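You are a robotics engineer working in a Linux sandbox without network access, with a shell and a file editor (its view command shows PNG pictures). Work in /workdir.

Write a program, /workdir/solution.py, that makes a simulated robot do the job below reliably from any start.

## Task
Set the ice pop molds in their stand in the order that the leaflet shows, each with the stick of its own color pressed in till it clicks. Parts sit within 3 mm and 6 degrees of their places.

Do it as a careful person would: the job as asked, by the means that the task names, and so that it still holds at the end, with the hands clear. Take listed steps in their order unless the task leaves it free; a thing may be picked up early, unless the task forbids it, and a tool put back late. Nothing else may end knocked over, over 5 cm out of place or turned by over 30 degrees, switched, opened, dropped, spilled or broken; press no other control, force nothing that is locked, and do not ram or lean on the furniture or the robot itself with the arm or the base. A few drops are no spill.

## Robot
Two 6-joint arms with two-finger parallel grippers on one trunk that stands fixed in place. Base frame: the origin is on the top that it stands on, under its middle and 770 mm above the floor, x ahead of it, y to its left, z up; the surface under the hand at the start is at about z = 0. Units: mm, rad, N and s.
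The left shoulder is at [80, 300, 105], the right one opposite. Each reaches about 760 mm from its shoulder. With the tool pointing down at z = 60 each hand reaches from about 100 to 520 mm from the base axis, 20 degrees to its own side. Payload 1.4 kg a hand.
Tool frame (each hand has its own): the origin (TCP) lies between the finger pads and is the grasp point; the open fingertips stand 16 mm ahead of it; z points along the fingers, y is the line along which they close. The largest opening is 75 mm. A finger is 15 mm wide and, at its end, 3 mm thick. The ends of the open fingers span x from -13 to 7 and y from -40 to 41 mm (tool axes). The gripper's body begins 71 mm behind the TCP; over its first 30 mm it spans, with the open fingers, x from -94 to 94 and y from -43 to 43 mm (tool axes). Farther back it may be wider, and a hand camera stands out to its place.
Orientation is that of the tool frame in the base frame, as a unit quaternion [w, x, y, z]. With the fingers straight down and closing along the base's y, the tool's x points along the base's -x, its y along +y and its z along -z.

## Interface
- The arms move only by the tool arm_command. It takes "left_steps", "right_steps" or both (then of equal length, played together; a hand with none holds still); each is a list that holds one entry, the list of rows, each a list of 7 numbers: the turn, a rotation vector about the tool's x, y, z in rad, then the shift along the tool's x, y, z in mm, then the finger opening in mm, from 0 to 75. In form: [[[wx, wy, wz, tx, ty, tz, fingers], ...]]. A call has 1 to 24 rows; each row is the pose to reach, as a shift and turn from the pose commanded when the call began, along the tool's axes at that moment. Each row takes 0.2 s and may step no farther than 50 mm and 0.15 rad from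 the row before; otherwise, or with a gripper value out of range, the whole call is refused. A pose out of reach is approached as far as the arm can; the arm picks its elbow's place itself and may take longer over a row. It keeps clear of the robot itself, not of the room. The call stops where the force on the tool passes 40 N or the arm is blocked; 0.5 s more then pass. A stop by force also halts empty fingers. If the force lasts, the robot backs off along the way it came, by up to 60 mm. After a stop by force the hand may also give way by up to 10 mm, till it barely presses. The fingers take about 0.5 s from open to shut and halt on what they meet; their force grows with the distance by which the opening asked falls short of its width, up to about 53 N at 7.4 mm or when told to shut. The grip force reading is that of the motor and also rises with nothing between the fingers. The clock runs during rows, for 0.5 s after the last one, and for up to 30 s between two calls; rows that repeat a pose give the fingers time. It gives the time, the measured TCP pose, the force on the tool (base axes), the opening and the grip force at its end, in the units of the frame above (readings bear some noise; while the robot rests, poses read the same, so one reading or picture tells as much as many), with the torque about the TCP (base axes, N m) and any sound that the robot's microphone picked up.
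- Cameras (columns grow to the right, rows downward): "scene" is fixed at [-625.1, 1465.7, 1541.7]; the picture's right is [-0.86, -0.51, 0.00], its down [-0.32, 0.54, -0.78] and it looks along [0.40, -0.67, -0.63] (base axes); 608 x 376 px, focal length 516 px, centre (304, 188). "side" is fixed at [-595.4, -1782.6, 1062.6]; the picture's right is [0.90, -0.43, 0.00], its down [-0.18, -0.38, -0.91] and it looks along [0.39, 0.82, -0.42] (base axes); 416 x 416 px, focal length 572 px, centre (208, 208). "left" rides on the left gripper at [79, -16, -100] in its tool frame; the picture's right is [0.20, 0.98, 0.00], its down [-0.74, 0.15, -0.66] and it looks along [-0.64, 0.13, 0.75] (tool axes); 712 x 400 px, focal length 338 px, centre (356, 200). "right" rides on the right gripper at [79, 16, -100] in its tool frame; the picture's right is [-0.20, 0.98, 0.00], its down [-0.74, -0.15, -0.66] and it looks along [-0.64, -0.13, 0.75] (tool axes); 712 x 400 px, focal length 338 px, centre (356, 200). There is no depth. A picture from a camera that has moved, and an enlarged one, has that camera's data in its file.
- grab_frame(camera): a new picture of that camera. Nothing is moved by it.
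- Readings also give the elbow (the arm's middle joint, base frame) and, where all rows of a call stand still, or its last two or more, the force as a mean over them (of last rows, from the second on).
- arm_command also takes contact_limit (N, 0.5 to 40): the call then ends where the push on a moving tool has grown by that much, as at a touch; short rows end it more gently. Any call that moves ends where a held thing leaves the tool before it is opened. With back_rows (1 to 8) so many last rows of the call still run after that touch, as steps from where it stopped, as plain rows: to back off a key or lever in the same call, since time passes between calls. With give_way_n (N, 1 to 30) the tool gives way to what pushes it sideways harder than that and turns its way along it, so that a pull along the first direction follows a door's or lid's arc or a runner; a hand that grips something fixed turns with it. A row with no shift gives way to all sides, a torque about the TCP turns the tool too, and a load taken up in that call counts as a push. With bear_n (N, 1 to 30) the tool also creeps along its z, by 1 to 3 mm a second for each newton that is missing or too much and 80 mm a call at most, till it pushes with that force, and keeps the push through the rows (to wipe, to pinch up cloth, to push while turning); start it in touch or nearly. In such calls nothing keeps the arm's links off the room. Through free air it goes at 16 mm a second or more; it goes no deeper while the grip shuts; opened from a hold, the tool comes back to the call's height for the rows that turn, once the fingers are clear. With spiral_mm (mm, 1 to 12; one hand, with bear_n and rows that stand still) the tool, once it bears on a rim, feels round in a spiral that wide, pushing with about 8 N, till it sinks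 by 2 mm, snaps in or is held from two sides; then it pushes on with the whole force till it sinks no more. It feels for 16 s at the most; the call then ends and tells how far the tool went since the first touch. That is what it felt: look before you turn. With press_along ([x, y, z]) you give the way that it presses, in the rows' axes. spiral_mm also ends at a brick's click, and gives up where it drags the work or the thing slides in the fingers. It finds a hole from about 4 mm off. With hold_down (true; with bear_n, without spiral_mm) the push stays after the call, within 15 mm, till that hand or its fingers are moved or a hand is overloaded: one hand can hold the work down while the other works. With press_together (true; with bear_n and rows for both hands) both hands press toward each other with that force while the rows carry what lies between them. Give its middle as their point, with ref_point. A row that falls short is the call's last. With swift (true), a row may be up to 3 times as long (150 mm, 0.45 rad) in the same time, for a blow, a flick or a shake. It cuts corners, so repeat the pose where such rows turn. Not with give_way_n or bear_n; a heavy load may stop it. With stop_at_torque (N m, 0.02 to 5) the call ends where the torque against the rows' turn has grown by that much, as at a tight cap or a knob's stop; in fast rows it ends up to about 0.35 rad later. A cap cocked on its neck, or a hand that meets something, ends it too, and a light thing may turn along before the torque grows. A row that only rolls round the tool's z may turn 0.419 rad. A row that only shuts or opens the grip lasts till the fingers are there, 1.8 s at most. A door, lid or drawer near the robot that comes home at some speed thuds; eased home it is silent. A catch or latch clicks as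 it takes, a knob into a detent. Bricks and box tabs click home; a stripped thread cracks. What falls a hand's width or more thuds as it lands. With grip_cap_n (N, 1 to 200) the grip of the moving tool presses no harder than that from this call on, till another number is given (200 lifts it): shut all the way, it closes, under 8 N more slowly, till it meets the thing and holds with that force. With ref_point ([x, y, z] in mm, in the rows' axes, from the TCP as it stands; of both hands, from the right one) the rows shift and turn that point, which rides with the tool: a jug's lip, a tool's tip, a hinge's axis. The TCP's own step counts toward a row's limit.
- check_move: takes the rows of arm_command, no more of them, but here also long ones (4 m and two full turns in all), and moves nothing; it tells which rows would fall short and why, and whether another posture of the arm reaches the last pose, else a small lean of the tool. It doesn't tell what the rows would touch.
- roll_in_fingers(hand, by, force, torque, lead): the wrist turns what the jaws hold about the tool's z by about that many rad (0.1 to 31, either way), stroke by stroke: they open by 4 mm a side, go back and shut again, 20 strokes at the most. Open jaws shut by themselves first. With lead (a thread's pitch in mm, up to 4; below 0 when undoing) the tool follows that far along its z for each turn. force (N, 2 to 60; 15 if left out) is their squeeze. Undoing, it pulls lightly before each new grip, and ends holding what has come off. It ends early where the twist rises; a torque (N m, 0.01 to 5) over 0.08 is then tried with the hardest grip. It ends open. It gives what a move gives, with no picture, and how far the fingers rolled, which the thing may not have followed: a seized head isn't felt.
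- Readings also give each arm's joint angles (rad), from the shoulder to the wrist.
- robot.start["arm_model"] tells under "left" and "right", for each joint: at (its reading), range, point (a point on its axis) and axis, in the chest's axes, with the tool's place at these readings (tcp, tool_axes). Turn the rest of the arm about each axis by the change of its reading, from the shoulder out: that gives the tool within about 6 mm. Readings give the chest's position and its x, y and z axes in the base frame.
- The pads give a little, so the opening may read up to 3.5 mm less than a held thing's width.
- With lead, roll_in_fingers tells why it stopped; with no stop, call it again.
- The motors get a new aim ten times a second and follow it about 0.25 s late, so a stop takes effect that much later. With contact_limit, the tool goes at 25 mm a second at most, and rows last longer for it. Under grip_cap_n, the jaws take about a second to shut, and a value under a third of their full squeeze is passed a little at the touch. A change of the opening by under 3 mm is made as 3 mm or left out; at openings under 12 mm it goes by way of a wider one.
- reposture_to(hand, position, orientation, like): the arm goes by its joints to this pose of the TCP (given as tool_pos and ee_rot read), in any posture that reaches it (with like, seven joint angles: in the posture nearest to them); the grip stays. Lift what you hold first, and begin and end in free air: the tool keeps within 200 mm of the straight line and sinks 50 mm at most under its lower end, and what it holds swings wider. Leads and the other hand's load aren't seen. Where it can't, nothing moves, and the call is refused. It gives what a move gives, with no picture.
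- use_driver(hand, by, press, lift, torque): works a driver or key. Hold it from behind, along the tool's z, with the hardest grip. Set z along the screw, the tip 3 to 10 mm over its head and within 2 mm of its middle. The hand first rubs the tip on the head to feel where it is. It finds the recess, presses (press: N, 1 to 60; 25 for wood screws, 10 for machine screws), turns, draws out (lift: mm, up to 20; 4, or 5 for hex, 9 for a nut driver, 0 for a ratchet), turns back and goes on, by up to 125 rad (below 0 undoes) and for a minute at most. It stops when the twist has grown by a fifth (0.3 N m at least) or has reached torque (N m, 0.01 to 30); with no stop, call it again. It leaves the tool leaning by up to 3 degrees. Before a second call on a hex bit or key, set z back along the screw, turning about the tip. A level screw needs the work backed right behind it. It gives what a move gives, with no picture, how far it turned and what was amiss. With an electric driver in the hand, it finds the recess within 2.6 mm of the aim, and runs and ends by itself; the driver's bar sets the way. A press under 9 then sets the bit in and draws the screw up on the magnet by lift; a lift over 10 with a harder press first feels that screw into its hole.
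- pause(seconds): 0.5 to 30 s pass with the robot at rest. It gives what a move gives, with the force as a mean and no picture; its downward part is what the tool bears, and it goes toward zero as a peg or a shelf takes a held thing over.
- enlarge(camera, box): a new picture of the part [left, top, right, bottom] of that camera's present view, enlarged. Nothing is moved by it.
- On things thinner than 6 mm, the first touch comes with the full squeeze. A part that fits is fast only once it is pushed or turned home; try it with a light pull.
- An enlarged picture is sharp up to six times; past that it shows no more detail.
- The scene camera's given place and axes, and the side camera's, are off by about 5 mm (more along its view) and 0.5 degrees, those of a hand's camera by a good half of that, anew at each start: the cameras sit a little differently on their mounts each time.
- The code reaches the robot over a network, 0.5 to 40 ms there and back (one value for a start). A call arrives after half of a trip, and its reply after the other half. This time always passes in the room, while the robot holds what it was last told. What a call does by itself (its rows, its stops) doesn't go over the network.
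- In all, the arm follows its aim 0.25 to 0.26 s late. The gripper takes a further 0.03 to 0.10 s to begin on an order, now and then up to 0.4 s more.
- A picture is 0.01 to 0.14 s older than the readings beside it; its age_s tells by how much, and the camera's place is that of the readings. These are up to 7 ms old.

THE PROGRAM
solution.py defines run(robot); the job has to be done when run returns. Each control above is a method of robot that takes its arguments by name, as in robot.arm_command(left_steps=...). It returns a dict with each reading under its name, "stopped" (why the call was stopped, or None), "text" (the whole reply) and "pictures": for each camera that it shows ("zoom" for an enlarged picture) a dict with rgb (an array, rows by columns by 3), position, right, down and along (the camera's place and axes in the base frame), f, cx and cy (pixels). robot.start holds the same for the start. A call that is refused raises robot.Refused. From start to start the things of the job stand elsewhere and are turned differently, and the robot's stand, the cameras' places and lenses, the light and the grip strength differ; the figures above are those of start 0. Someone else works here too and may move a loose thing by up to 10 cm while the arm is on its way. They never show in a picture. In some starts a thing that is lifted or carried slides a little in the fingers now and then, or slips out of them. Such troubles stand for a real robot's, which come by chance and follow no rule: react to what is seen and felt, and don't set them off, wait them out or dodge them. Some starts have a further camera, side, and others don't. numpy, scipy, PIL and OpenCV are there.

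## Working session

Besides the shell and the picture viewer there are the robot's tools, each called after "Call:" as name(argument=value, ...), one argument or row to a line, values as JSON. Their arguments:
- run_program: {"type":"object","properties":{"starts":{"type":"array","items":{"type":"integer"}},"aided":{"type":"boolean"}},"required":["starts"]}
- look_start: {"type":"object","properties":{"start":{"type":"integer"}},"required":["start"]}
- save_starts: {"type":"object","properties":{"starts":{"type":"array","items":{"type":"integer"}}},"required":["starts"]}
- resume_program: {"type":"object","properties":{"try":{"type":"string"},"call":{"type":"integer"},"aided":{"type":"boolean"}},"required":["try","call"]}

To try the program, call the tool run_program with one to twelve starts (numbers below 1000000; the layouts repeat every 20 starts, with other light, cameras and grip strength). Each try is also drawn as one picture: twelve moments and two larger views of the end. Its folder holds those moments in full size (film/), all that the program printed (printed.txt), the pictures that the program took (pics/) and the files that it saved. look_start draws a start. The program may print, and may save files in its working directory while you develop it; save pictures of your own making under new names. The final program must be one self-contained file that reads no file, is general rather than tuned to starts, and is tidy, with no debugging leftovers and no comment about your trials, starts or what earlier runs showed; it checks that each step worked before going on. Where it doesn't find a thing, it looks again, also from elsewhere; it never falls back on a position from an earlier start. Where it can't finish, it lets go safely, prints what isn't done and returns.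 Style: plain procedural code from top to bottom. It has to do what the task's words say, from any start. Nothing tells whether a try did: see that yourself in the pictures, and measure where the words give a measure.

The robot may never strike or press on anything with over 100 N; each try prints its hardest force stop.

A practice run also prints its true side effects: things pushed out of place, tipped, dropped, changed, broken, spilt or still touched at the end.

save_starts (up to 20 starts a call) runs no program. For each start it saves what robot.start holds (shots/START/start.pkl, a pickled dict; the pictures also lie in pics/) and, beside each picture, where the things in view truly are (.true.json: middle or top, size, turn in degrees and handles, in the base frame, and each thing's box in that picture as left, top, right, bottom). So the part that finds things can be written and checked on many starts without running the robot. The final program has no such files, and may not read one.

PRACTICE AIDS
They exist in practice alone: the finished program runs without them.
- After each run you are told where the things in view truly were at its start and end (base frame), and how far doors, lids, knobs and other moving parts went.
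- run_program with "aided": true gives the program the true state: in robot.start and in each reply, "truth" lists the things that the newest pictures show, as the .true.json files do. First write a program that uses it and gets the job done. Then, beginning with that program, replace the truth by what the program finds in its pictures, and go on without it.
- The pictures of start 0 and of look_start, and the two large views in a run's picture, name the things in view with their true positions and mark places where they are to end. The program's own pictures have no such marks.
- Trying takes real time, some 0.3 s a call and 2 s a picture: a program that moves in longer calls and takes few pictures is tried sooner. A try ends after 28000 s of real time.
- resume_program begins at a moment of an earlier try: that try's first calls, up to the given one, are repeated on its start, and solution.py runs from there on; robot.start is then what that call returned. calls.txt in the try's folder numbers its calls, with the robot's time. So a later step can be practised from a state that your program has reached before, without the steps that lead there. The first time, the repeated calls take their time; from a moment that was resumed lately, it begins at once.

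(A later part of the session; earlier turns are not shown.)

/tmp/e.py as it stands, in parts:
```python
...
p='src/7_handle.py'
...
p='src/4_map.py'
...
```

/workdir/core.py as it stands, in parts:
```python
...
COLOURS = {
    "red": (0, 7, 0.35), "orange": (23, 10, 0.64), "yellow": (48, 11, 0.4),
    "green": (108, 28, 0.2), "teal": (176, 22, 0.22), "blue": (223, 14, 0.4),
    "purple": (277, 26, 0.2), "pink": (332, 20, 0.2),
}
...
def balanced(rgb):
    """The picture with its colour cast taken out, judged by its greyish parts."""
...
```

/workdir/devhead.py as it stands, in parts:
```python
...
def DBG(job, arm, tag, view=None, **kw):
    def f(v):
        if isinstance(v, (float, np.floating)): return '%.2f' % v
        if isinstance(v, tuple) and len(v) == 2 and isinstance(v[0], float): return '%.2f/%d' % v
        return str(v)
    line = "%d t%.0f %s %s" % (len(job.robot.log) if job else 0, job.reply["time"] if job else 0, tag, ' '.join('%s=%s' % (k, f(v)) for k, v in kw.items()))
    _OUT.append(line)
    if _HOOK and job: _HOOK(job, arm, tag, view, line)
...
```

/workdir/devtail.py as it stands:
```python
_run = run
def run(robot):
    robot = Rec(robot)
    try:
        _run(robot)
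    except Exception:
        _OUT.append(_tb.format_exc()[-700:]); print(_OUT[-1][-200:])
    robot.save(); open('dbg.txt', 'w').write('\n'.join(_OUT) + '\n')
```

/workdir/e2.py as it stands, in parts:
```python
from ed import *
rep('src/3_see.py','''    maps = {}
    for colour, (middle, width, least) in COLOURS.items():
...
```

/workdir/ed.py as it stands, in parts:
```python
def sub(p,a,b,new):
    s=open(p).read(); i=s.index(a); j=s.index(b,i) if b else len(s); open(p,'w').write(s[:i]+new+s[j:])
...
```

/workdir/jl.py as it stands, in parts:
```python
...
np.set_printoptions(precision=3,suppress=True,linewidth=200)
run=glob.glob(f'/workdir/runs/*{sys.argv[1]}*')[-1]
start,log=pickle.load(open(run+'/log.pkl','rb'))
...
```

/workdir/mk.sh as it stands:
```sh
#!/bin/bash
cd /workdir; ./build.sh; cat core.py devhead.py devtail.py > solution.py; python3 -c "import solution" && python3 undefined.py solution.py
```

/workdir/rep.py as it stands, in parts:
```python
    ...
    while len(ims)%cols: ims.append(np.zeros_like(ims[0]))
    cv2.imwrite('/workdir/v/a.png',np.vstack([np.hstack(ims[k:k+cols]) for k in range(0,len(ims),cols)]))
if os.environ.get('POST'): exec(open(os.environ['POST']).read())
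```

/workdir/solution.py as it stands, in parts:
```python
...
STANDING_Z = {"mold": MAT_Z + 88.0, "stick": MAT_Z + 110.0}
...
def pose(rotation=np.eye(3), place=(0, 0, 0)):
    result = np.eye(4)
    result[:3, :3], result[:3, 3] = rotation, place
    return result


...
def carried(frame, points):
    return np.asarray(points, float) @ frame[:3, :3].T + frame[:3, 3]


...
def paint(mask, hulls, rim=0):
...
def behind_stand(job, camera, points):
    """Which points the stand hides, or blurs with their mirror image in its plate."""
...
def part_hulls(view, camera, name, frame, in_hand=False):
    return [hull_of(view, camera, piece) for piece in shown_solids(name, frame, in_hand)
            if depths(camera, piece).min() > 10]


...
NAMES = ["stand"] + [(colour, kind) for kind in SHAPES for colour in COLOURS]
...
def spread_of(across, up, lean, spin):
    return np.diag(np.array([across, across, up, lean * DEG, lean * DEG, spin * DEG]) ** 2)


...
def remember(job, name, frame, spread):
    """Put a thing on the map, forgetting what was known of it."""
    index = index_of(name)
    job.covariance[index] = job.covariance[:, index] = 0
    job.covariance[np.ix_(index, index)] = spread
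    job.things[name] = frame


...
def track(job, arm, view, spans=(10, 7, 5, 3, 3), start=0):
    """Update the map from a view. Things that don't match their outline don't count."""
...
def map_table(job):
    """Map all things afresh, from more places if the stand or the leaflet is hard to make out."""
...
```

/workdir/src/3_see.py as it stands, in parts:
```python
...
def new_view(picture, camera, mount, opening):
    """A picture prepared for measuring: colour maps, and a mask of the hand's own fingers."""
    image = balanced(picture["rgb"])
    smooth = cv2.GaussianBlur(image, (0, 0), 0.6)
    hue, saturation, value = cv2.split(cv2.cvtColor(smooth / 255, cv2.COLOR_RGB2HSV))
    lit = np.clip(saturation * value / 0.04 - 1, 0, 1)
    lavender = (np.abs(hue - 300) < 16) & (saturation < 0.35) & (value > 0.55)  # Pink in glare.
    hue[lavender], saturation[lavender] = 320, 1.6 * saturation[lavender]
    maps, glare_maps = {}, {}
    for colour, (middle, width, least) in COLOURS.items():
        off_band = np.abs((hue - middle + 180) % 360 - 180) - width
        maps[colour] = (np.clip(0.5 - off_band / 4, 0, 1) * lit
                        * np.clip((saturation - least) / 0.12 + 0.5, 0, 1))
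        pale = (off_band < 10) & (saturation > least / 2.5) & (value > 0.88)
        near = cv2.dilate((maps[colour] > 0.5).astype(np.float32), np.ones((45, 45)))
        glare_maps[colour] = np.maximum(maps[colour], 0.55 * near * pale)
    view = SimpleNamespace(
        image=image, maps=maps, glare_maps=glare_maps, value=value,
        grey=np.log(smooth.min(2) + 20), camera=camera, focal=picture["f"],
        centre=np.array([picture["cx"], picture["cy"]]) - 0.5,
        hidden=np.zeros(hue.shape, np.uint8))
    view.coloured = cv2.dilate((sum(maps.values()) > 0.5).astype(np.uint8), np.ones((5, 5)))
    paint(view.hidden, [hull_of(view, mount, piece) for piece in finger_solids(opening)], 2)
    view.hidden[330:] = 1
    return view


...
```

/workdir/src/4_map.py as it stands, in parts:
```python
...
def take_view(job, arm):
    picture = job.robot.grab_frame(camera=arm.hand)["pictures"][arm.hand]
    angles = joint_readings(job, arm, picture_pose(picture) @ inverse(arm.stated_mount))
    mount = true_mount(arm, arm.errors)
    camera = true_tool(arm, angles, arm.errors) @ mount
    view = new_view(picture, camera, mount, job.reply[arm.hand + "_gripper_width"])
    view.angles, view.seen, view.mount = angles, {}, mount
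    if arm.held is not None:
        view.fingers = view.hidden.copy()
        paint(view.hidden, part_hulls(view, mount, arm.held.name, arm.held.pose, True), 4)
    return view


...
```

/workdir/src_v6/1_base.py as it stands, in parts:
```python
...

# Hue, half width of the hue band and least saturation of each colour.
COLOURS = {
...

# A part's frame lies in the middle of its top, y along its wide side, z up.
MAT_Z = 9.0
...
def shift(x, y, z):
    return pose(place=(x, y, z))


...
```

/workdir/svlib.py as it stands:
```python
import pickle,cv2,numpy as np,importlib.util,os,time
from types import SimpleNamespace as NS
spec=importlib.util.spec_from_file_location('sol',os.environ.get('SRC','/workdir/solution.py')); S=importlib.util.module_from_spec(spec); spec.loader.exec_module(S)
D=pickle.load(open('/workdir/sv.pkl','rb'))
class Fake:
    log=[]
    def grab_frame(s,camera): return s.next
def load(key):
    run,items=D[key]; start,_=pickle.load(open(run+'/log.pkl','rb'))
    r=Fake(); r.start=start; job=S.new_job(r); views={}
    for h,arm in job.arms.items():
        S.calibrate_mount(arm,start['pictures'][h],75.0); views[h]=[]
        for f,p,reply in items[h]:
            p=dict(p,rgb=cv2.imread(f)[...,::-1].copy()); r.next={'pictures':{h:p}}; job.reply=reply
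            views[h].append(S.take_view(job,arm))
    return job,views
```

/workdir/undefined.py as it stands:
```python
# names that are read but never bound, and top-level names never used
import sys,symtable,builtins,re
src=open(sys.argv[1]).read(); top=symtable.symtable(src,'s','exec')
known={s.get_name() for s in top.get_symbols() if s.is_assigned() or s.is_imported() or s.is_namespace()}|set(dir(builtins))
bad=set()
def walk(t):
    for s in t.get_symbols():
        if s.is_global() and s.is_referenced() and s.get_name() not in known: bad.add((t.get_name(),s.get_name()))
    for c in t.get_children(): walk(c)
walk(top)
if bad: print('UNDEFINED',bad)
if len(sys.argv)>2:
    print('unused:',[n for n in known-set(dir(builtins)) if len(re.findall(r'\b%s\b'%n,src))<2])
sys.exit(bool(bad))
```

View /workdir/runs/041_start75/film.png

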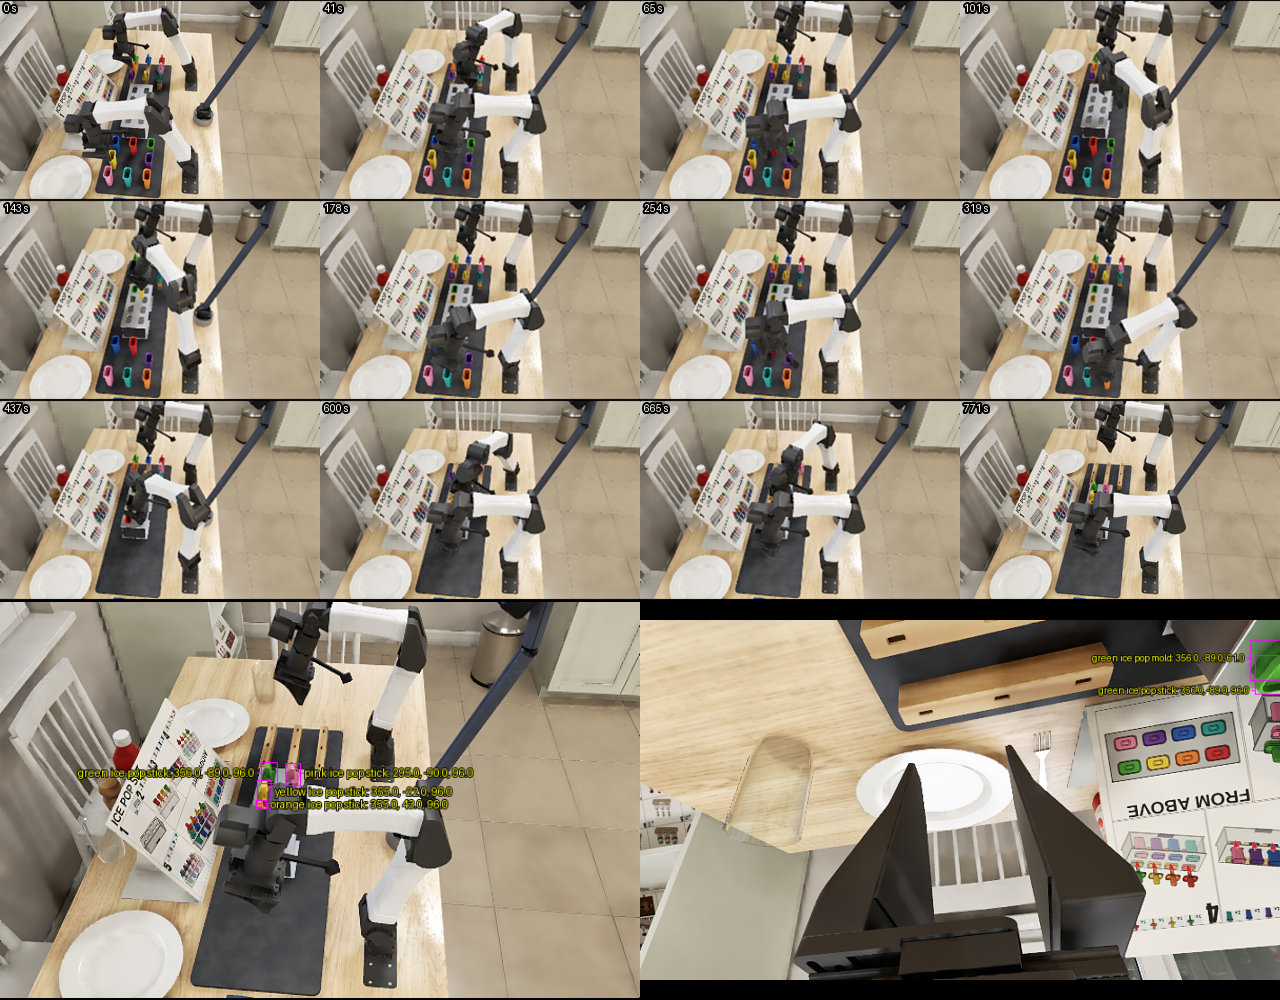

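```bash
cd /workdir && cat > mp.py <<'E'
# mp.py RUN t0 t1 [n] : montage of the program's pictures in a time range
import sys,glob,cv2,numpy as np,os
run=glob.glob(f'/workdir/runs/*{sys.argv[1]}*')[-1]; t0,t1=float(sys.argv[2]),float(sys.argv[3]); n=int(sys.argv[4]) if len(sys.argv)>4 else 16
calls=[l.split() for l in open(run+'/calls.txt')]
grabs=[(int(c[0]),float(c[1])) for c in calls if len(c)>3 and c[3]=='grab_frame']
files=sorted((f for f in glob.glob(run+'/pics/*.png') if '/000_' not in f),key=lambda f:int(os.path.basename(f).split('_')[0]))
assert len(files)==len(grabs),(len(files),len(grabs))
sel=[(g,f) for g,f in zip(grabs,files) if t0<=g[1]<=t1]
print(len(sel),'pictures'); sel=sel[:n]
ims=[]
for (k,t),f in sel:
    im=cv2.resize(cv2.imread(f)[::-1,::-1],None,fx=.5,fy=.5,interpolation=cv2.INTER_AREA)
    cv2.putText(im,'%d t%.0f %s'%(k,t,f[-9:-4]),(2,14),0,0.5,(0,255,255),2); ims.append(im)
while len(ims)%4: ims.append(ims[0]*0)
cv2.imwrite('/workdir/v/a.png',np.vstack([np.hstack(ims[k:k+4]) for k in range(0,len(ims),4)]))
E
python3 mp.py 041_start75 150 345 24
```

```text
50 pictures
```

View /workdir/v/a.png

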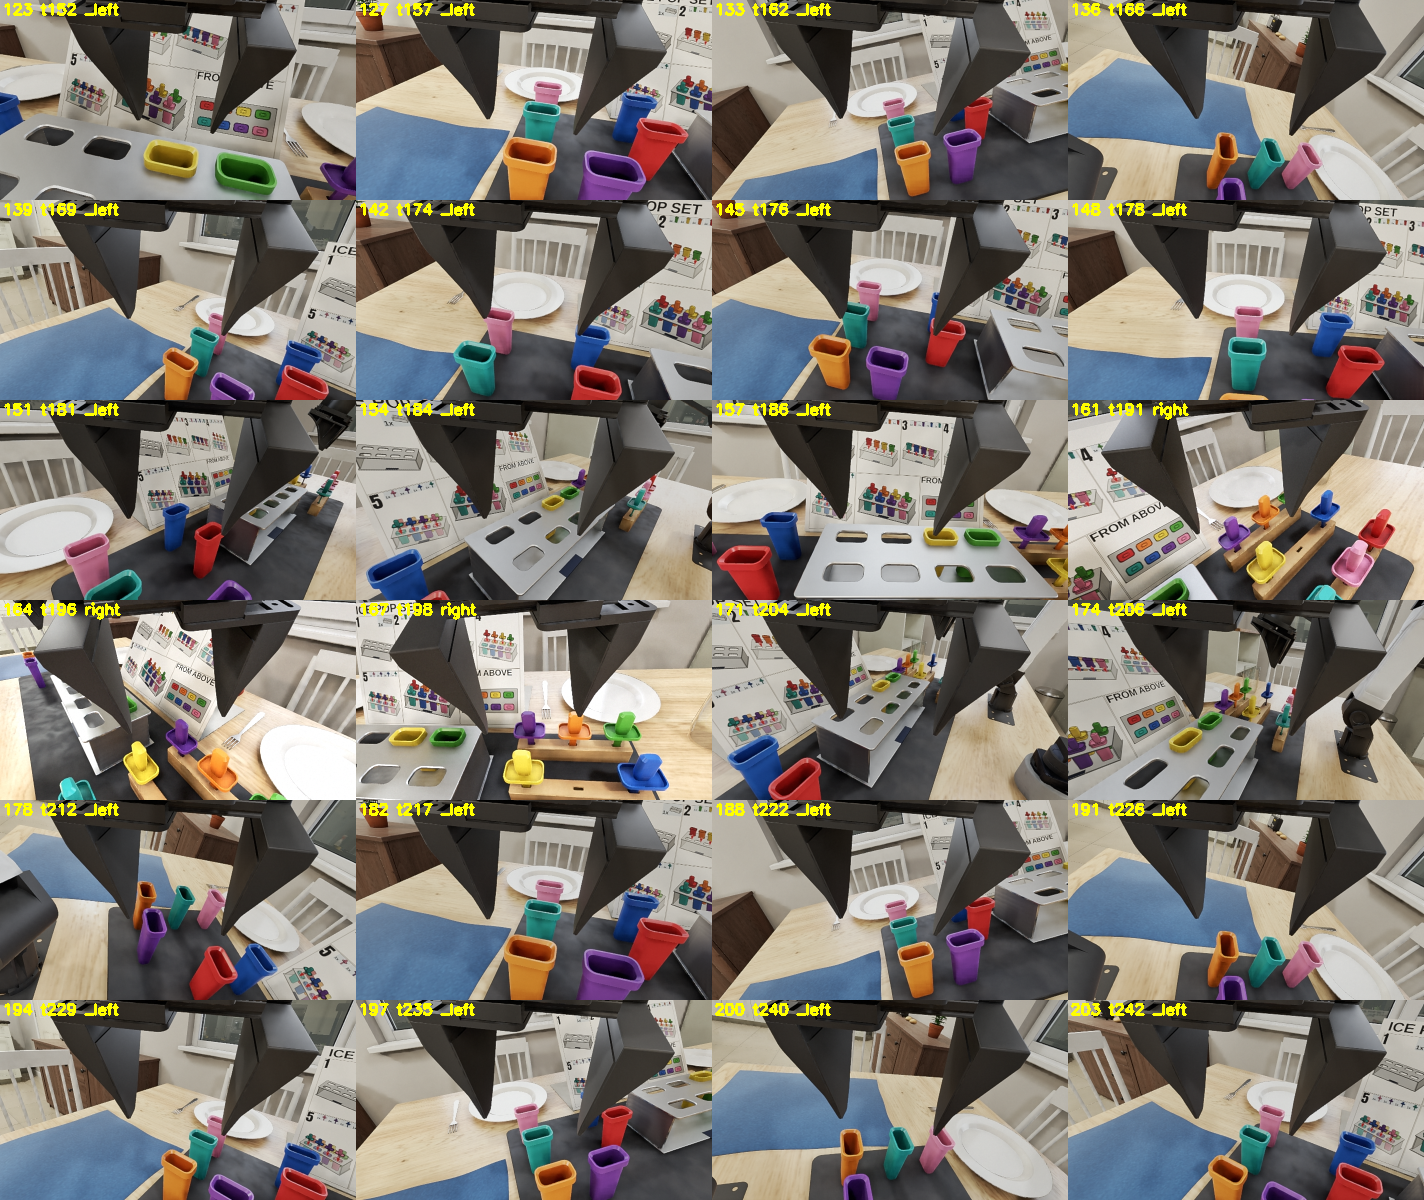

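```bash
cd /workdir && export OMP_NUM_THREADS=1 OPENBLAS_NUM_THREADS=1 && cat > t49.py <<'E'
import cv2,numpy as np,glob,core as S,sys,os
np.set_printoptions(precision=2,suppress=True)
run='runs/041_start75'
calls=[l.split() for l in open(run+'/calls.txt')]
grabs=[int(c[0]) for c in calls if len(c)>3 and c[3]=='grab_frame']
files=sorted((f for f in glob.glob(run+'/pics/*.png') if '/000_' not in f),key=lambda f:int(os.path.basename(f).split('_')[0]))
F=dict(zip(grabs,files)); ims=[]
for k in (127,133,145,182):
    rgb=cv2.imread(F[k])[...,::-1]
    im=S.balanced(rgb); sm=cv2.GaussianBlur(im,(0,0),0.6)
    ok=(rgb.max(2)<200)&(rgb.min(2)>50); print(F[k],'gains',np.median(im[ok]/rgb[ok],0))
    h,s,v=cv2.split(cv2.cvtColor(sm/255,cv2.COLOR_RGB2HSV))
    band=(np.abs(h-28)<16)&(s>0.3)
    J=lambda x:cv2.applyColorMap((np.clip(x,0,1)*255).astype(np.uint8),cv2.COLORMAP_JET)*band[...,None]
    m=np.clip(0.5-(np.abs(h-23)-10)/4,0,1)*np.clip((s-0.64)/0.12+0.5,0,1)
    big=(np.abs(h-28)<14)&(s>0.55)&(v>0.6); print(' hue',np.percentile(h[big],[5,25,50,75,95]),'sat',np.percentile(s[big],[5,25,50,75,95]))
    ims.append(np.hstack([x[::-1,::-1][180:400,230:530] for x in (im.astype(np.uint8)[...,::-1],J(s),J((h-12)/32),np.dstack([(m*255).astype(np.uint8)]*3))]))
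cv2.imwrite('v/a.png',np.vstack(ims))
E
python3 t49.py
```

```text
runs/041_start75/pics/150_left.png gains [0.96 0.99 1.05]
 hue [20.31 29.35 33.06 34.15 35.28] sat [0.6  0.73 0.76 0.78 0.91]
runs/041_start75/pics/157_left.png gains [0.96 0.99 1.06]
 hue [22.13 28.9  32.73 33.76 35.17] sat [0.61 0.73 0.77 0.8  0.9 ]
runs/041_start75/pics/170_left.png gains [0.97 1.   1.03]
 hue [22.53 27.79 32.53 33.91 36.17] sat [0.61 0.72 0.77 0.8  0.86]
runs/041_start75/pics/211_left.png gains [0.96 0.99 1.05]
 hue [25.51 29.95 33.16 34.17 35.37] sat [0.6  0.74 0.77 0.79 0.82]
```

View /workdir/v/a.png

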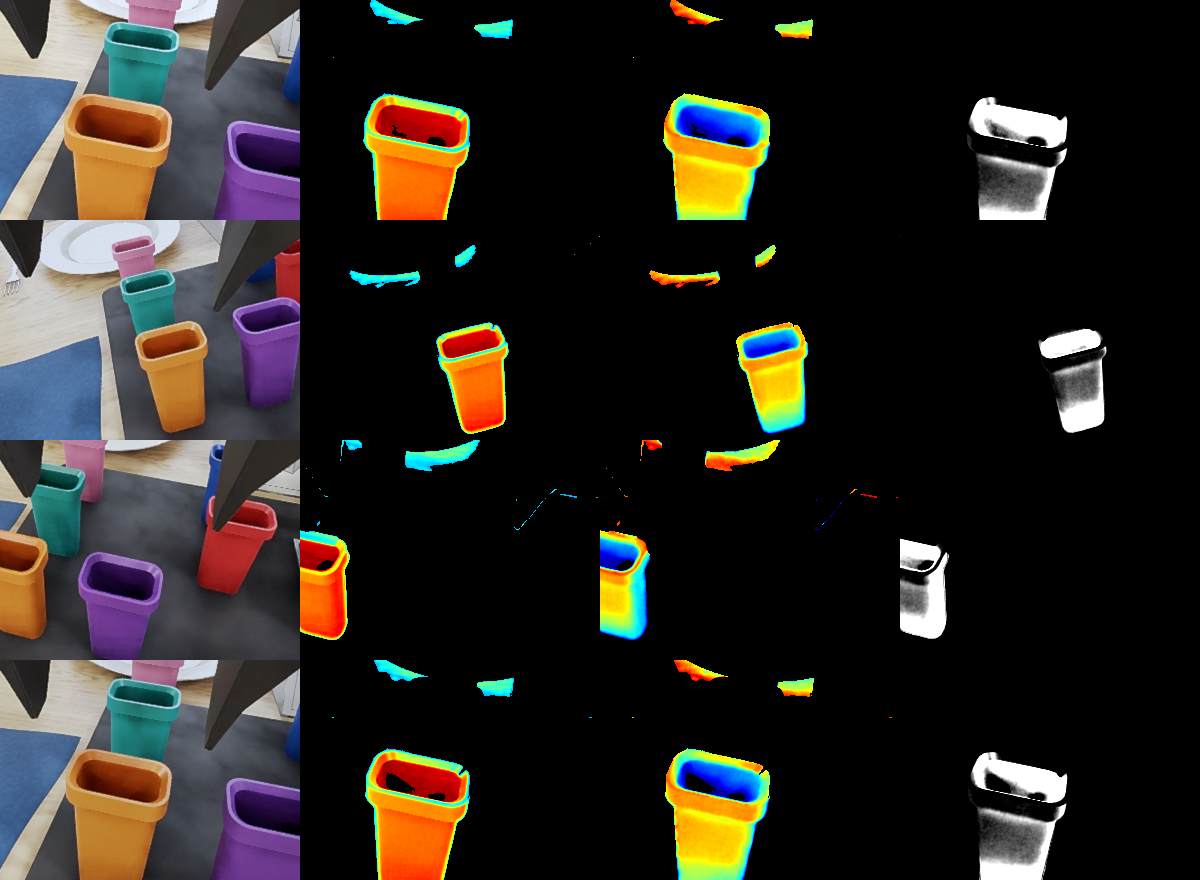

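```bash
cd /workdir && export OMP_NUM_THREADS=1 OPENBLAS_NUM_THREADS=1 && ./mk.sh && cp solution.py dev_v1.py && cp final_v1.py solution.py && cat > t50.py <<'E'
import os; os.environ['SRC']='/workdir/dev_v1.py'
from svlib import *
import sys
S.take_turn=lambda *a:None; S.travel=lambda *a:None; S.lookout=lambda *a:None
TR={('green','mold'):(237,230),('purple','mold'):(237,305),('orange','mold'):(237,380),('red','mold'):(315,230),('teal','mold'):(315,380),('blue','mold'):(393,230),('yellow','mold'):(393,305),('pink','mold'):(393,380),
('red','stick'):(237,-360),('pink','stick'):(237,-285),('teal','stick'):(236,-210),('blue','stick'):(316,-360),('yellow','stick'):(316,-210),('green','stick'):(392,-360),('orange','stick'):(392,-285),('purple','stick'):(392,-210)}
out={}
for key in sorted(D,key=int)[int(sys.argv[1])::2]:
    job,views=load(key)
    it={h:iter(v) for h,v in views.items()}
    tv=S.take_view
    S.take_view=lambda job,arm: next(it[arm.hand]); S.get_clear=lambda job:None
    S.map_table(job); S.take_view=tv
    for n in TR:
        if n not in job.things:
            o=np.mean([job.things[m][:2,3]-TR[m] for m in TR if m in job.things and m[1]==n[1]],0)
            S.remember(job,n,S.pose(place=(*(o+TR[n]),S.STANDING_Z[n[1]])),S.spread_of(1,.3,.3,1))
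    for h in views:
        for k,v in enumerate(views[h]):
            S.track(job,job.arms[h],v)
            lab=np.zeros(v.value.shape,np.uint8)
            names=sorted(TR,key=lambda n:-np.linalg.norm(job.things[n][:3,3]-v.camera[:3,3]))
            for n in names:
                m=S.paint(np.zeros_like(lab),S.part_hulls(v,v.camera,n,job.things[n],True))
                lab[cv2.dilate(m,np.ones((7,7)))>0]=255
                if np.linalg.norm(job.things[n][:3,3]-v.camera[:3,3])<380:
                    m=S.paint(np.zeros_like(lab),S.part_hulls(v,v.camera,n,job.things[n]))
                    if n[1]=='mold':
                        pts=S.carried(job.things[n],[(0,0,0),(0,0,-80)])
                        if S.behind_stand(job,v.camera,pts).any(): continue
                    elif S.behind_stand(job,v.camera,S.carried(job.things[n],[(0,0,-45),(0,25,-45),(0,-25,-45)])).any(): continue
                    lab[cv2.erode(m,np.ones((7,7)))>0]=S.NAMES.index(n)
            lab[cv2.dilate(v.hidden,np.ones((9,9)))>0]=255
            out[key,h,k]=(v.image.astype(np.uint8),lab)
pickle.dump(out,open('lab%s.pkl'%sys.argv[1],'wb'))
E
(python3 t50.py 0 & python3 t50.py 1; wait); cat > t51.py <<'E'
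import pickle,cv2,numpy as np,core as S
L={**pickle.load(open('lab0.pkl','rb')),**pickle.load(open('lab1.pkl','rb'))}
P={c:[] for c in ['bg']+list(S.COLOURS)}
for key,(im,lab) in L.items():
    hsv=cv2.cvtColor(cv2.GaussianBlur(im.astype(np.float32),(0,0),0.6)/255,cv2.COLOR_RGB2HSV)
    P['bg'].append(hsv[lab==0][::5])
    for i,n in enumerate(S.NAMES[1:],1): P[n[0]].append(hsv[lab==i])
P={c:np.vstack(v) for c,v in P.items()}; pickle.dump(P,open('P.pkl','wb'))
def hist(X,Y,xr,yr,gain):
    H=np.histogram2d(Y,X,bins=[100,140],range=[yr,xr])[0][::-1]
    return cv2.resize(np.clip(np.log(1+H)/gain,0,1),(560,400),interpolation=0)
hh=lambda p:(p[:,0]+60)%360-60
def grid(im,xr,yr,xs,ys):
    im=(im*255).astype(np.uint8).copy()
    for x in xs: X=int((x-xr[0])/(xr[1]-xr[0])*560); cv2.line(im,(X,0),(X,400),(90,90,90)); cv2.putText(im,'%g'%x,(X+2,12),0,.4,(255,255,255))
    for y in ys: Y=400-int((y-yr[0])/(yr[1]-yr[0])*400); cv2.line(im,(0,Y),(560,Y),(90,90,90)); cv2.putText(im,'%.1f'%y,(2,Y-2),0,.4,(255,255,255))
    return im
ys=np.arange(0,1,.1)
f=lambda c,s:P[c][P[c][:,1]>s]
a=grid(np.dstack([hist(hh(f(c,.5)),f(c,.5)[:,2],(-10,60),(0,1),8) for c in ('red','yellow','orange')]),(-10,60),(0,1),range(-10,60,10),ys)
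b=grid(np.dstack([hist(hh(f(c,.55)),f(c,.55)[:,2],(-10,60),(0,1),8) for c in ('bg','bg','orange')]),(-10,60),(0,1),range(-10,60,10),ys)
g=lambda c:P[c][np.abs(hh(P[c])-26)<14]
c=grid(np.dstack([hist(g(c)[:,1],g(c)[:,2],(0,1),(0,1),8) for c in ('bg','bg','orange')]),(0,1),(0,1),np.round(ys,1),ys)
g=lambda c:P[c][np.abs(hh(P[c])-48)<11]
d=grid(np.dstack([hist(g(c)[:,1],g(c)[:,2],(0,1),(0,1),8) for c in ('bg','bg','yellow')]),(0,1),(0,1),np.round(ys,1),ys)
cv2.imwrite('v/a.png',np.vstack([np.hstack([a,b]),np.hstack([c,d])]))
E
python3 t51.py
```

```text
(no output)
```

View /workdir/v/a.png

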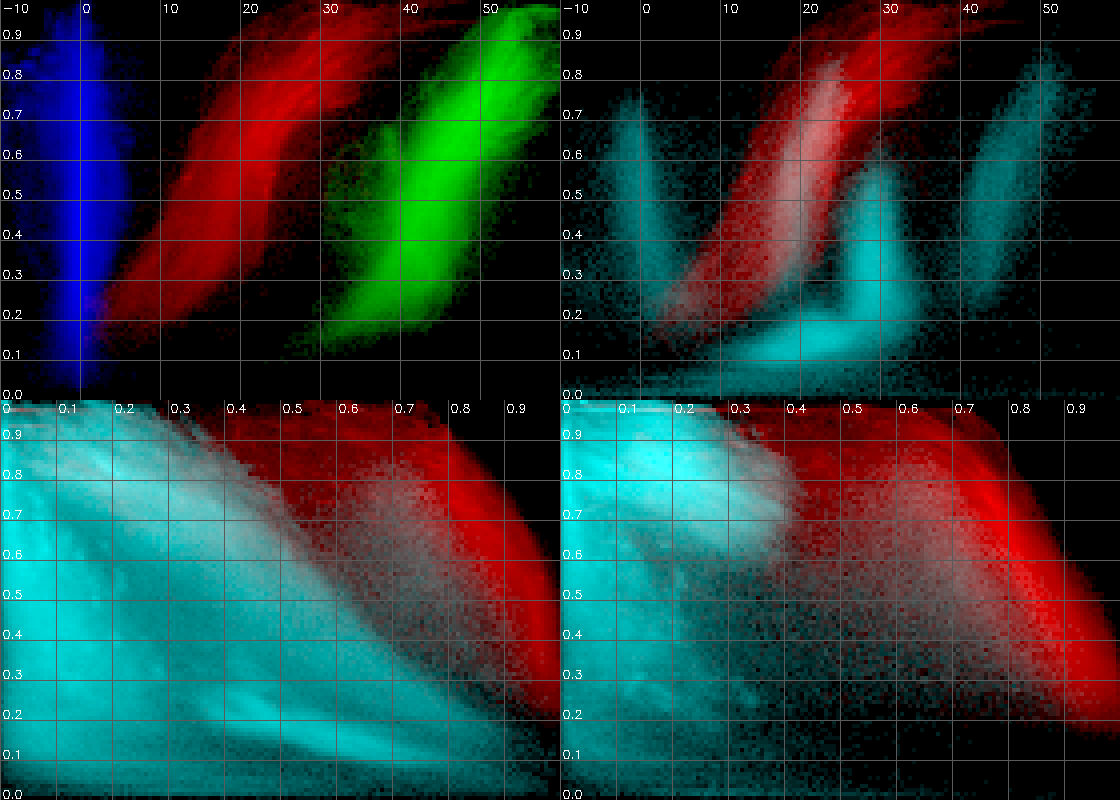

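```bash
cd /workdir && export OMP_NUM_THREADS=1 OPENBLAS_NUM_THREADS=1 && cat > t52.py <<'E'
import pickle,cv2,numpy as np,core as S
P=pickle.load(open('P.pkl','rb'))
W,Hh=400,220
def hist(X,Y,xr,gain=8):
    H=np.histogram2d(Y,X,bins=[55,100],range=[(0,1),xr])[0][::-1]
    return cv2.resize(np.clip(np.log(1+H)/gain,0,1),(W,Hh),interpolation=0)
def grid(im,xr,xs,marks,name):
    im=(im*255).astype(np.uint8).copy()
    for x in xs: X=int((x-xr[0])/(xr[1]-xr[0])*W); cv2.line(im,(X,0),(X,Hh),(70,70,70)); cv2.putText(im,'%g'%x,(X+2,12),0,.35,(255,255,255))
    for x in marks: X=int((x-xr[0])/(xr[1]-xr[0])*W); cv2.line(im,(X,0),(X,Hh),(0,255,255))
    for y in (.3,.6,.9): cv2.line(im,(0,int(Hh-y*Hh)),(W,int(Hh-y*Hh)),(70,70,70))
    cv2.putText(im,name,(2,Hh-4),0,.5,(255,255,255)); return im
T=[]
for c in ('red','green','teal','blue','purple','pink'):
    m,w,l=S.COLOURS[c]; rest=np.vstack([P[k] for k in P if k not in (c,'bg')])
    hh=lambda p:(p[:,0]-m+180)%360-180+m
    f=lambda p:p[p[:,1]>l]; xr=(m-50,m+50)
    a=grid(np.dstack([hist(hh(f(p)),f(p)[:,2],xr) for p in (P['bg'],rest,P[c])]),xr,range((m-50)//20*20+20,m+50,20),(m-w,m+w),c)
    g=lambda p:p[np.abs(hh(p)-m)<w]
    b=grid(np.dstack([hist(g(p)[:,1],g(p)[:,2],(0,1)) for p in (P['bg'],rest,P[c])]),(0,1),(.2,.4,.6,.8),(l,),c)
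    T.append(np.hstack([a,b]))
cv2.imwrite('v/a.png',np.vstack([np.hstack(T[k:k+2]) for k in (0,2,4)]))
E
python3 t52.py
```

```text
(no output)
```

View /workdir/v/a.png

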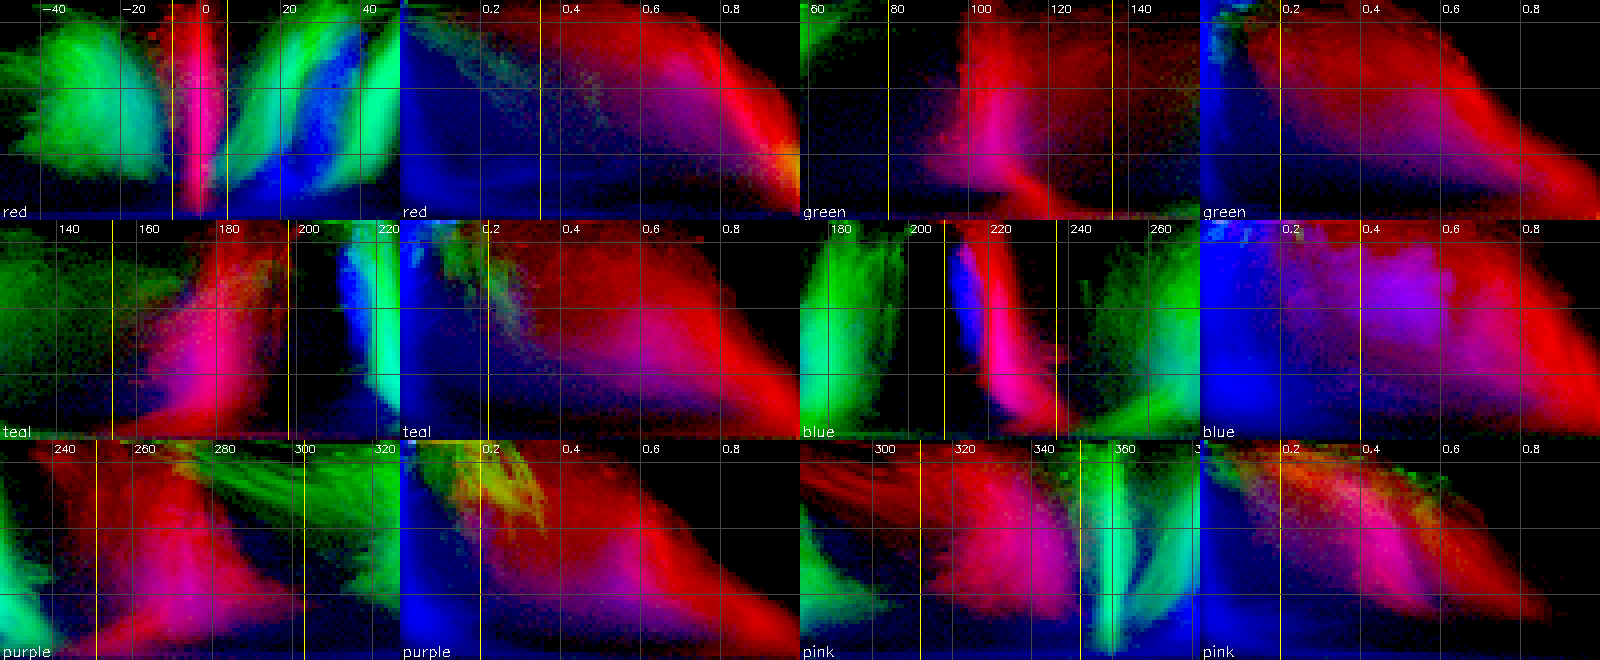

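```bash
cd /workdir && export OMP_NUM_THREADS=1 OPENBLAS_NUM_THREADS=1 && cat > e4.py <<'E'
from ed import *
sub('src/1_base.py','# Hue, half width','# A part\'s frame','''# Each colour's lowest hue, highest hue and least saturation, at three levels of brightness.
LEVELS = (0.3, 0.55, 0.9)
COLOURS = {
    "red": ((-7, -7, -8), (6, 7, 8), (0.35, 0.35, 0.35)),
    "orange": ((7, 9, 13), (24, 28, 43), (0.7, 0.64, 0.45)),
    "yellow": ((36, 37, 44), (57, 59, 66), (0.45, 0.42, 0.38)),
    "green": ((80, 80, 80), (136, 136, 136), (0.2, 0.2, 0.2)),
    "teal": ((154, 154, 154), (198, 198, 200), (0.22, 0.22, 0.22)),
    "blue": ((209, 209, 209), (237, 237, 235), (0.4, 0.4, 0.4)),
    "purple": ((251, 250, 246), (303, 294, 281), (0.2, 0.2, 0.2)),
    "pink": ((310, 298, 282), (352, 352, 351), (0.2, 0.18, 0.13)),
}

''')
sub('src/3_see.py','    lavender = ','    view = SimpleNamespace(','''    maps, glare_maps = {}, {}
    level = np.round(value * 255).astype(np.uint8)
    for colour, limits in COLOURS.items():
        low, high, least = (np.interp(np.linspace(0, 1, 256), LEVELS, row).astype(np.float32)[level]
                            for row in limits)
        off_band = np.abs((hue - (low + high) / 2 + 180) % 360 - 180) - (high - low) / 2
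        maps[colour] = (np.clip(0.5 - off_band / 4, 0, 1) * lit
                        * np.clip((saturation - least) / 0.12 + 0.5, 0, 1))
        pale = (off_band < 4) & (saturation > least * 0.6) & (value > 0.88)
        near = cv2.dilate((maps[colour] > 0.5).astype(np.float32), np.ones((45, 45)))
        glare_maps[colour] = np.maximum(maps[colour], 0.55 * near * pale)
''')
E
python3 e4.py && ./mk.sh && cp solution.py dev_v2.py && cp final_v1.py solution.py && cat > t53.py <<'E'
import pickle,cv2,numpy as np,time,dev_v1 as A,dev_v2 as B
np.set_printoptions(precision=2,suppress=True)
L={**pickle.load(open('lab0.pkl','rb')),**pickle.load(open('lab1.pkl','rb'))}
for S in (A,B):
    S.balanced=lambda x:x.astype(np.float32); R={n:[] for n in S.NAMES[1:]};FP={c:[] for c in S.COLOURS};X={c:[] for c in S.COLOURS}; t=time.time()
    for key,(im,lab) in L.items():
        v=S.new_view(dict(rgb=im,f=338,cx=356,cy=200),np.eye(4),S.shift(0,0,-300),75)
        for i,n in enumerate(S.NAMES[1:],1):
            if (lab==i).sum()>500: R[n].append((v.maps[n[0]][lab==i]>.5).mean())
        for k,c in enumerate(S.COLOURS):
            FP[c].append((v.maps[c][lab==0]>.5).sum()); X[c].append((v.maps[c][(lab>0)&(lab<255)&((lab-1)%8!=k)]>.5).sum())
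    print('s/view',(time.time()-t)/len(L))
    for c in S.COLOURS: print('%7s'%c,*[np.percentile(R[c,k],[0,5,25,50]) for k in ('mold','stick')],'bg',np.percentile(FP[c],[50,90,100]).astype(int),'other',np.percentile(X[c],[90,100]).astype(int))
E
python3 t53.py
```

```text
s/view 0.052184601624806724
    red [0.92 0.96 0.99 1.  ] [0.42 0.79 0.96 1.  ] bg [ 434  863 2948] other [ 15 318]
 orange [0.06 0.16 0.7  0.81] [0.18 0.42 0.57 0.62] bg [ 1185  3700 10541] other [  3 174]
 yellow [0.74 0.88 0.94 0.97] [0.39 0.64 0.87 0.98] bg [319 637 880] other [  0 315]
  green [0.78 0.85 0.9  0.95] [0.56 0.63 0.78 0.98] bg [ 332  700 1032] other [0 9]
   teal [0.7  0.87 0.97 0.99] [0.88 0.99 1.   1.  ] bg [ 511 1099 1481] other [  0 977]
   blue [0.85 0.89 0.96 0.98] [0.6  0.65 0.92 1.  ] bg [  652 24609 36259] other [0 0]
 purple [0.86 0.92 0.97 0.99] [0.58 0.72 0.96 1.  ] bg [ 566  866 1197] other [   0 1339]
   pink [0.9  0.94 0.96 0.98] [0.25 0.59 0.93 0.97] bg [ 653 1086 1574] other [ 18 652]
s/view 0.068340097603045
    red [0.93 0.96 0.99 1.  ] [0.72 0.82 0.99 1.  ] bg [ 425  826 2489] other [  9 190]
 orange [0.92 0.94 0.96 0.99] [0.38 0.51 0.6  0.69] bg [ 344  684 3536] other [0 1]
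 yellow [0.68 0.88 0.95 0.98] [0.37 0.64 0.87 0.99] bg [307 607 835] other [  0 122]
  green [0.78 0.85 0.9  0.95] [0.56 0.63 0.78 0.98] bg [ 332  700 1032] other [0 9]
   teal [0.7  0.87 0.97 0.99] [0.93 0.99 1.   1.  ] bg [ 511 1099 1481] other [  0 977]
   blue [0.85 0.89 0.96 0.98] [0.6  0.65 0.92 1.  ] bg [  652 24609 36259] other [0 0]
 purple [0.86 0.92 0.97 0.99] [0.59 0.73 0.98 1.  ] bg [ 564  880 1197] other [   0 1354]
   pink [0.93 0.93 0.97 1.  ] [0.27 0.67 0.94 1.  ] bg [ 666 1119 1577] other [ 11 540]
```

```bash
cd /workdir && export OMP_NUM_THREADS=1 OPENBLAS_NUM_THREADS=1 SRC=/workdir/dev_v2.py && (python3 t45.py 0 > /tmp/t0.txt 2>&1 & python3 t45.py 1 > /tmp/t1.txt 2>&1; wait) ; cat /tmp/t0.txt /tmp/t1.txt | sed 's/ s[0-9].*missing/ missing/' ; unset SRC; python3 mp.py 041_start70 30 140 24
```

```text
4 missing [] err [-1.6 -1.9] [2.5 1.5] 5 1
6 missing [] err [-1.7  2.3] [3.1 1.3] 5 1
8 missing [('pink', 'stick')] err [-2.  -0.9] [3.7 1.7] 6 1
10 missing [] err [4.6 0.4] [2.  2.2] 5 1
12 missing [] err [-0.3 -2.1] [3.1 2.3] 6 1
40 missing [] err [3.3 4.7] [4.5 1.9] 6 1
42 missing [] err [0.7 0.4] [1.8 2.1] 6 1
53 missing [] err [-8.3 -5. ] [4.  3.2] 5 1
63 missing [] err [9.3 1.8] [3.6 2.2] 7 1
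65 missing [] err [-1.3 -3. ] [5.5 1.8] 6 1
5 missing [('pink', 'stick')] err [-0.8 -3.2] [5.4 2.2] 5 1
7 missing [] err [5.7 2.2] [2.5 1.2] 6 1
9 missing [] err [ 0.6 -2.6] [1.6 2.1] 5 1
11 missing [] err [ 1.9 -2.7] [3.5 1.9] 6 1
13 missing [] err [-6.9 -6.9] [5.2 2.5] 5 1
41 missing [] err [-6.7 -2.2] [1.3 1.8] 4 1
43 missing [] err [7.  2.4] [3.4 2.5] 7 1
54 missing [] err [3.2 1.1] [3.  1.6] 7 1
64 missing [] err [-0.3 -1.1] [2.3 1.3] 7 1
31 pictures
```

View /workdir/v/a.png

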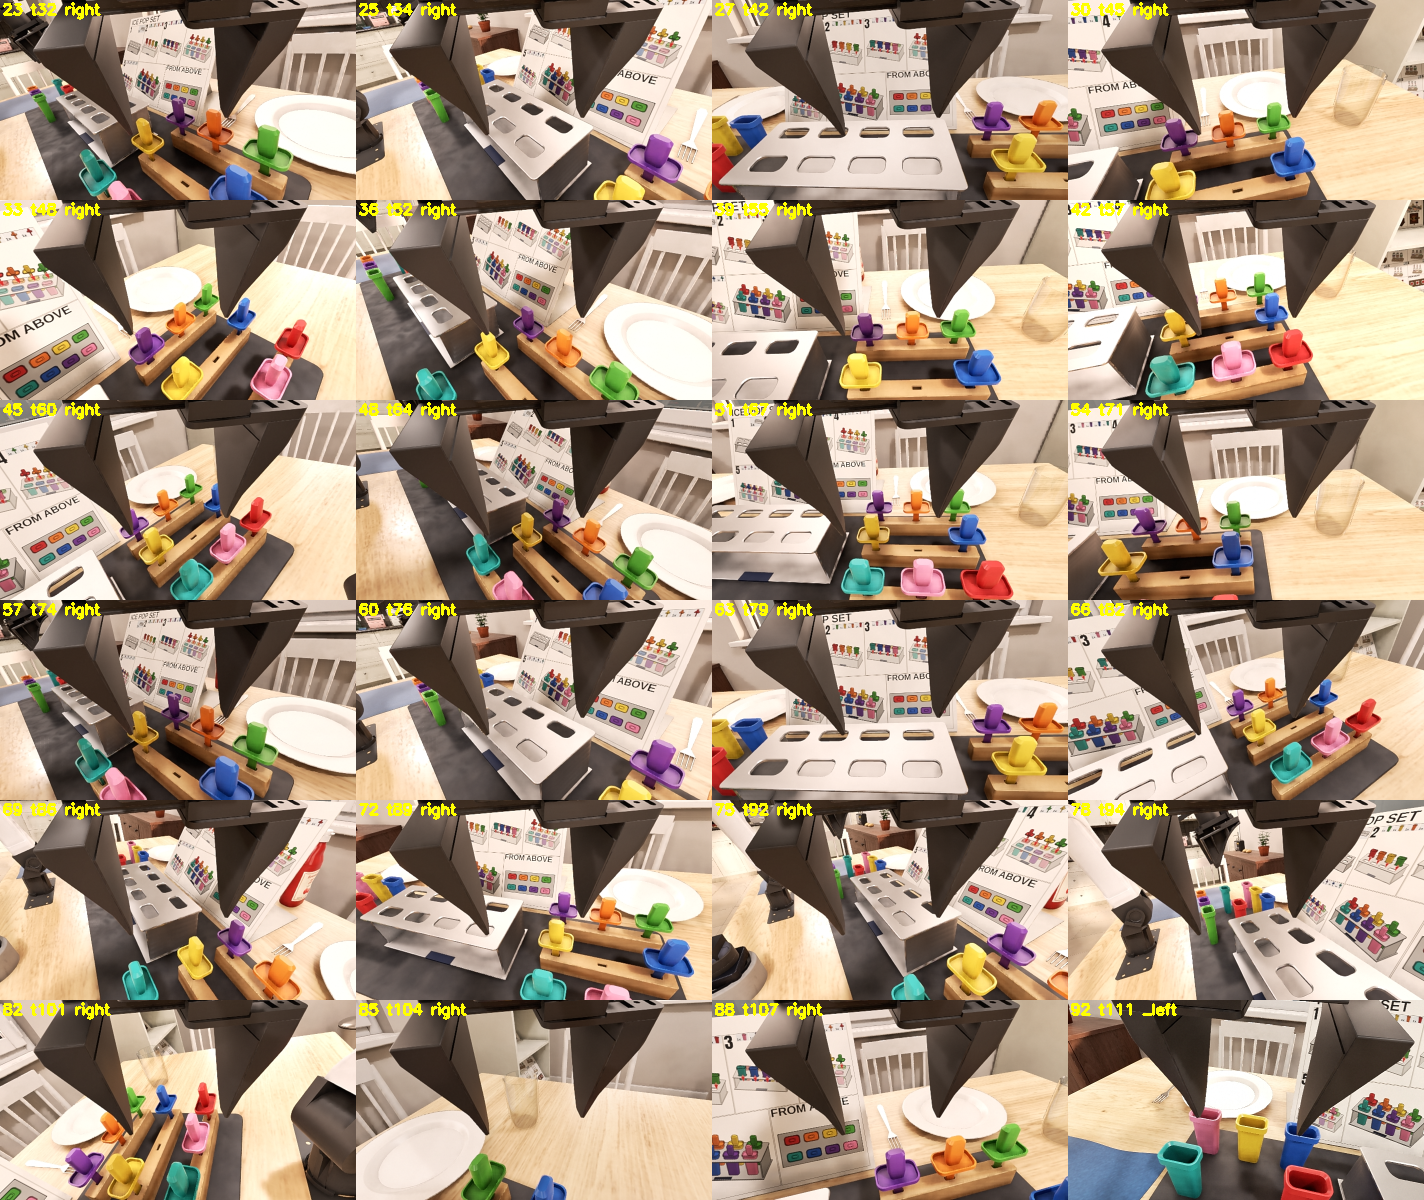

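```bash
cd /workdir && ./mk.sh
```

```text
(no output)
```

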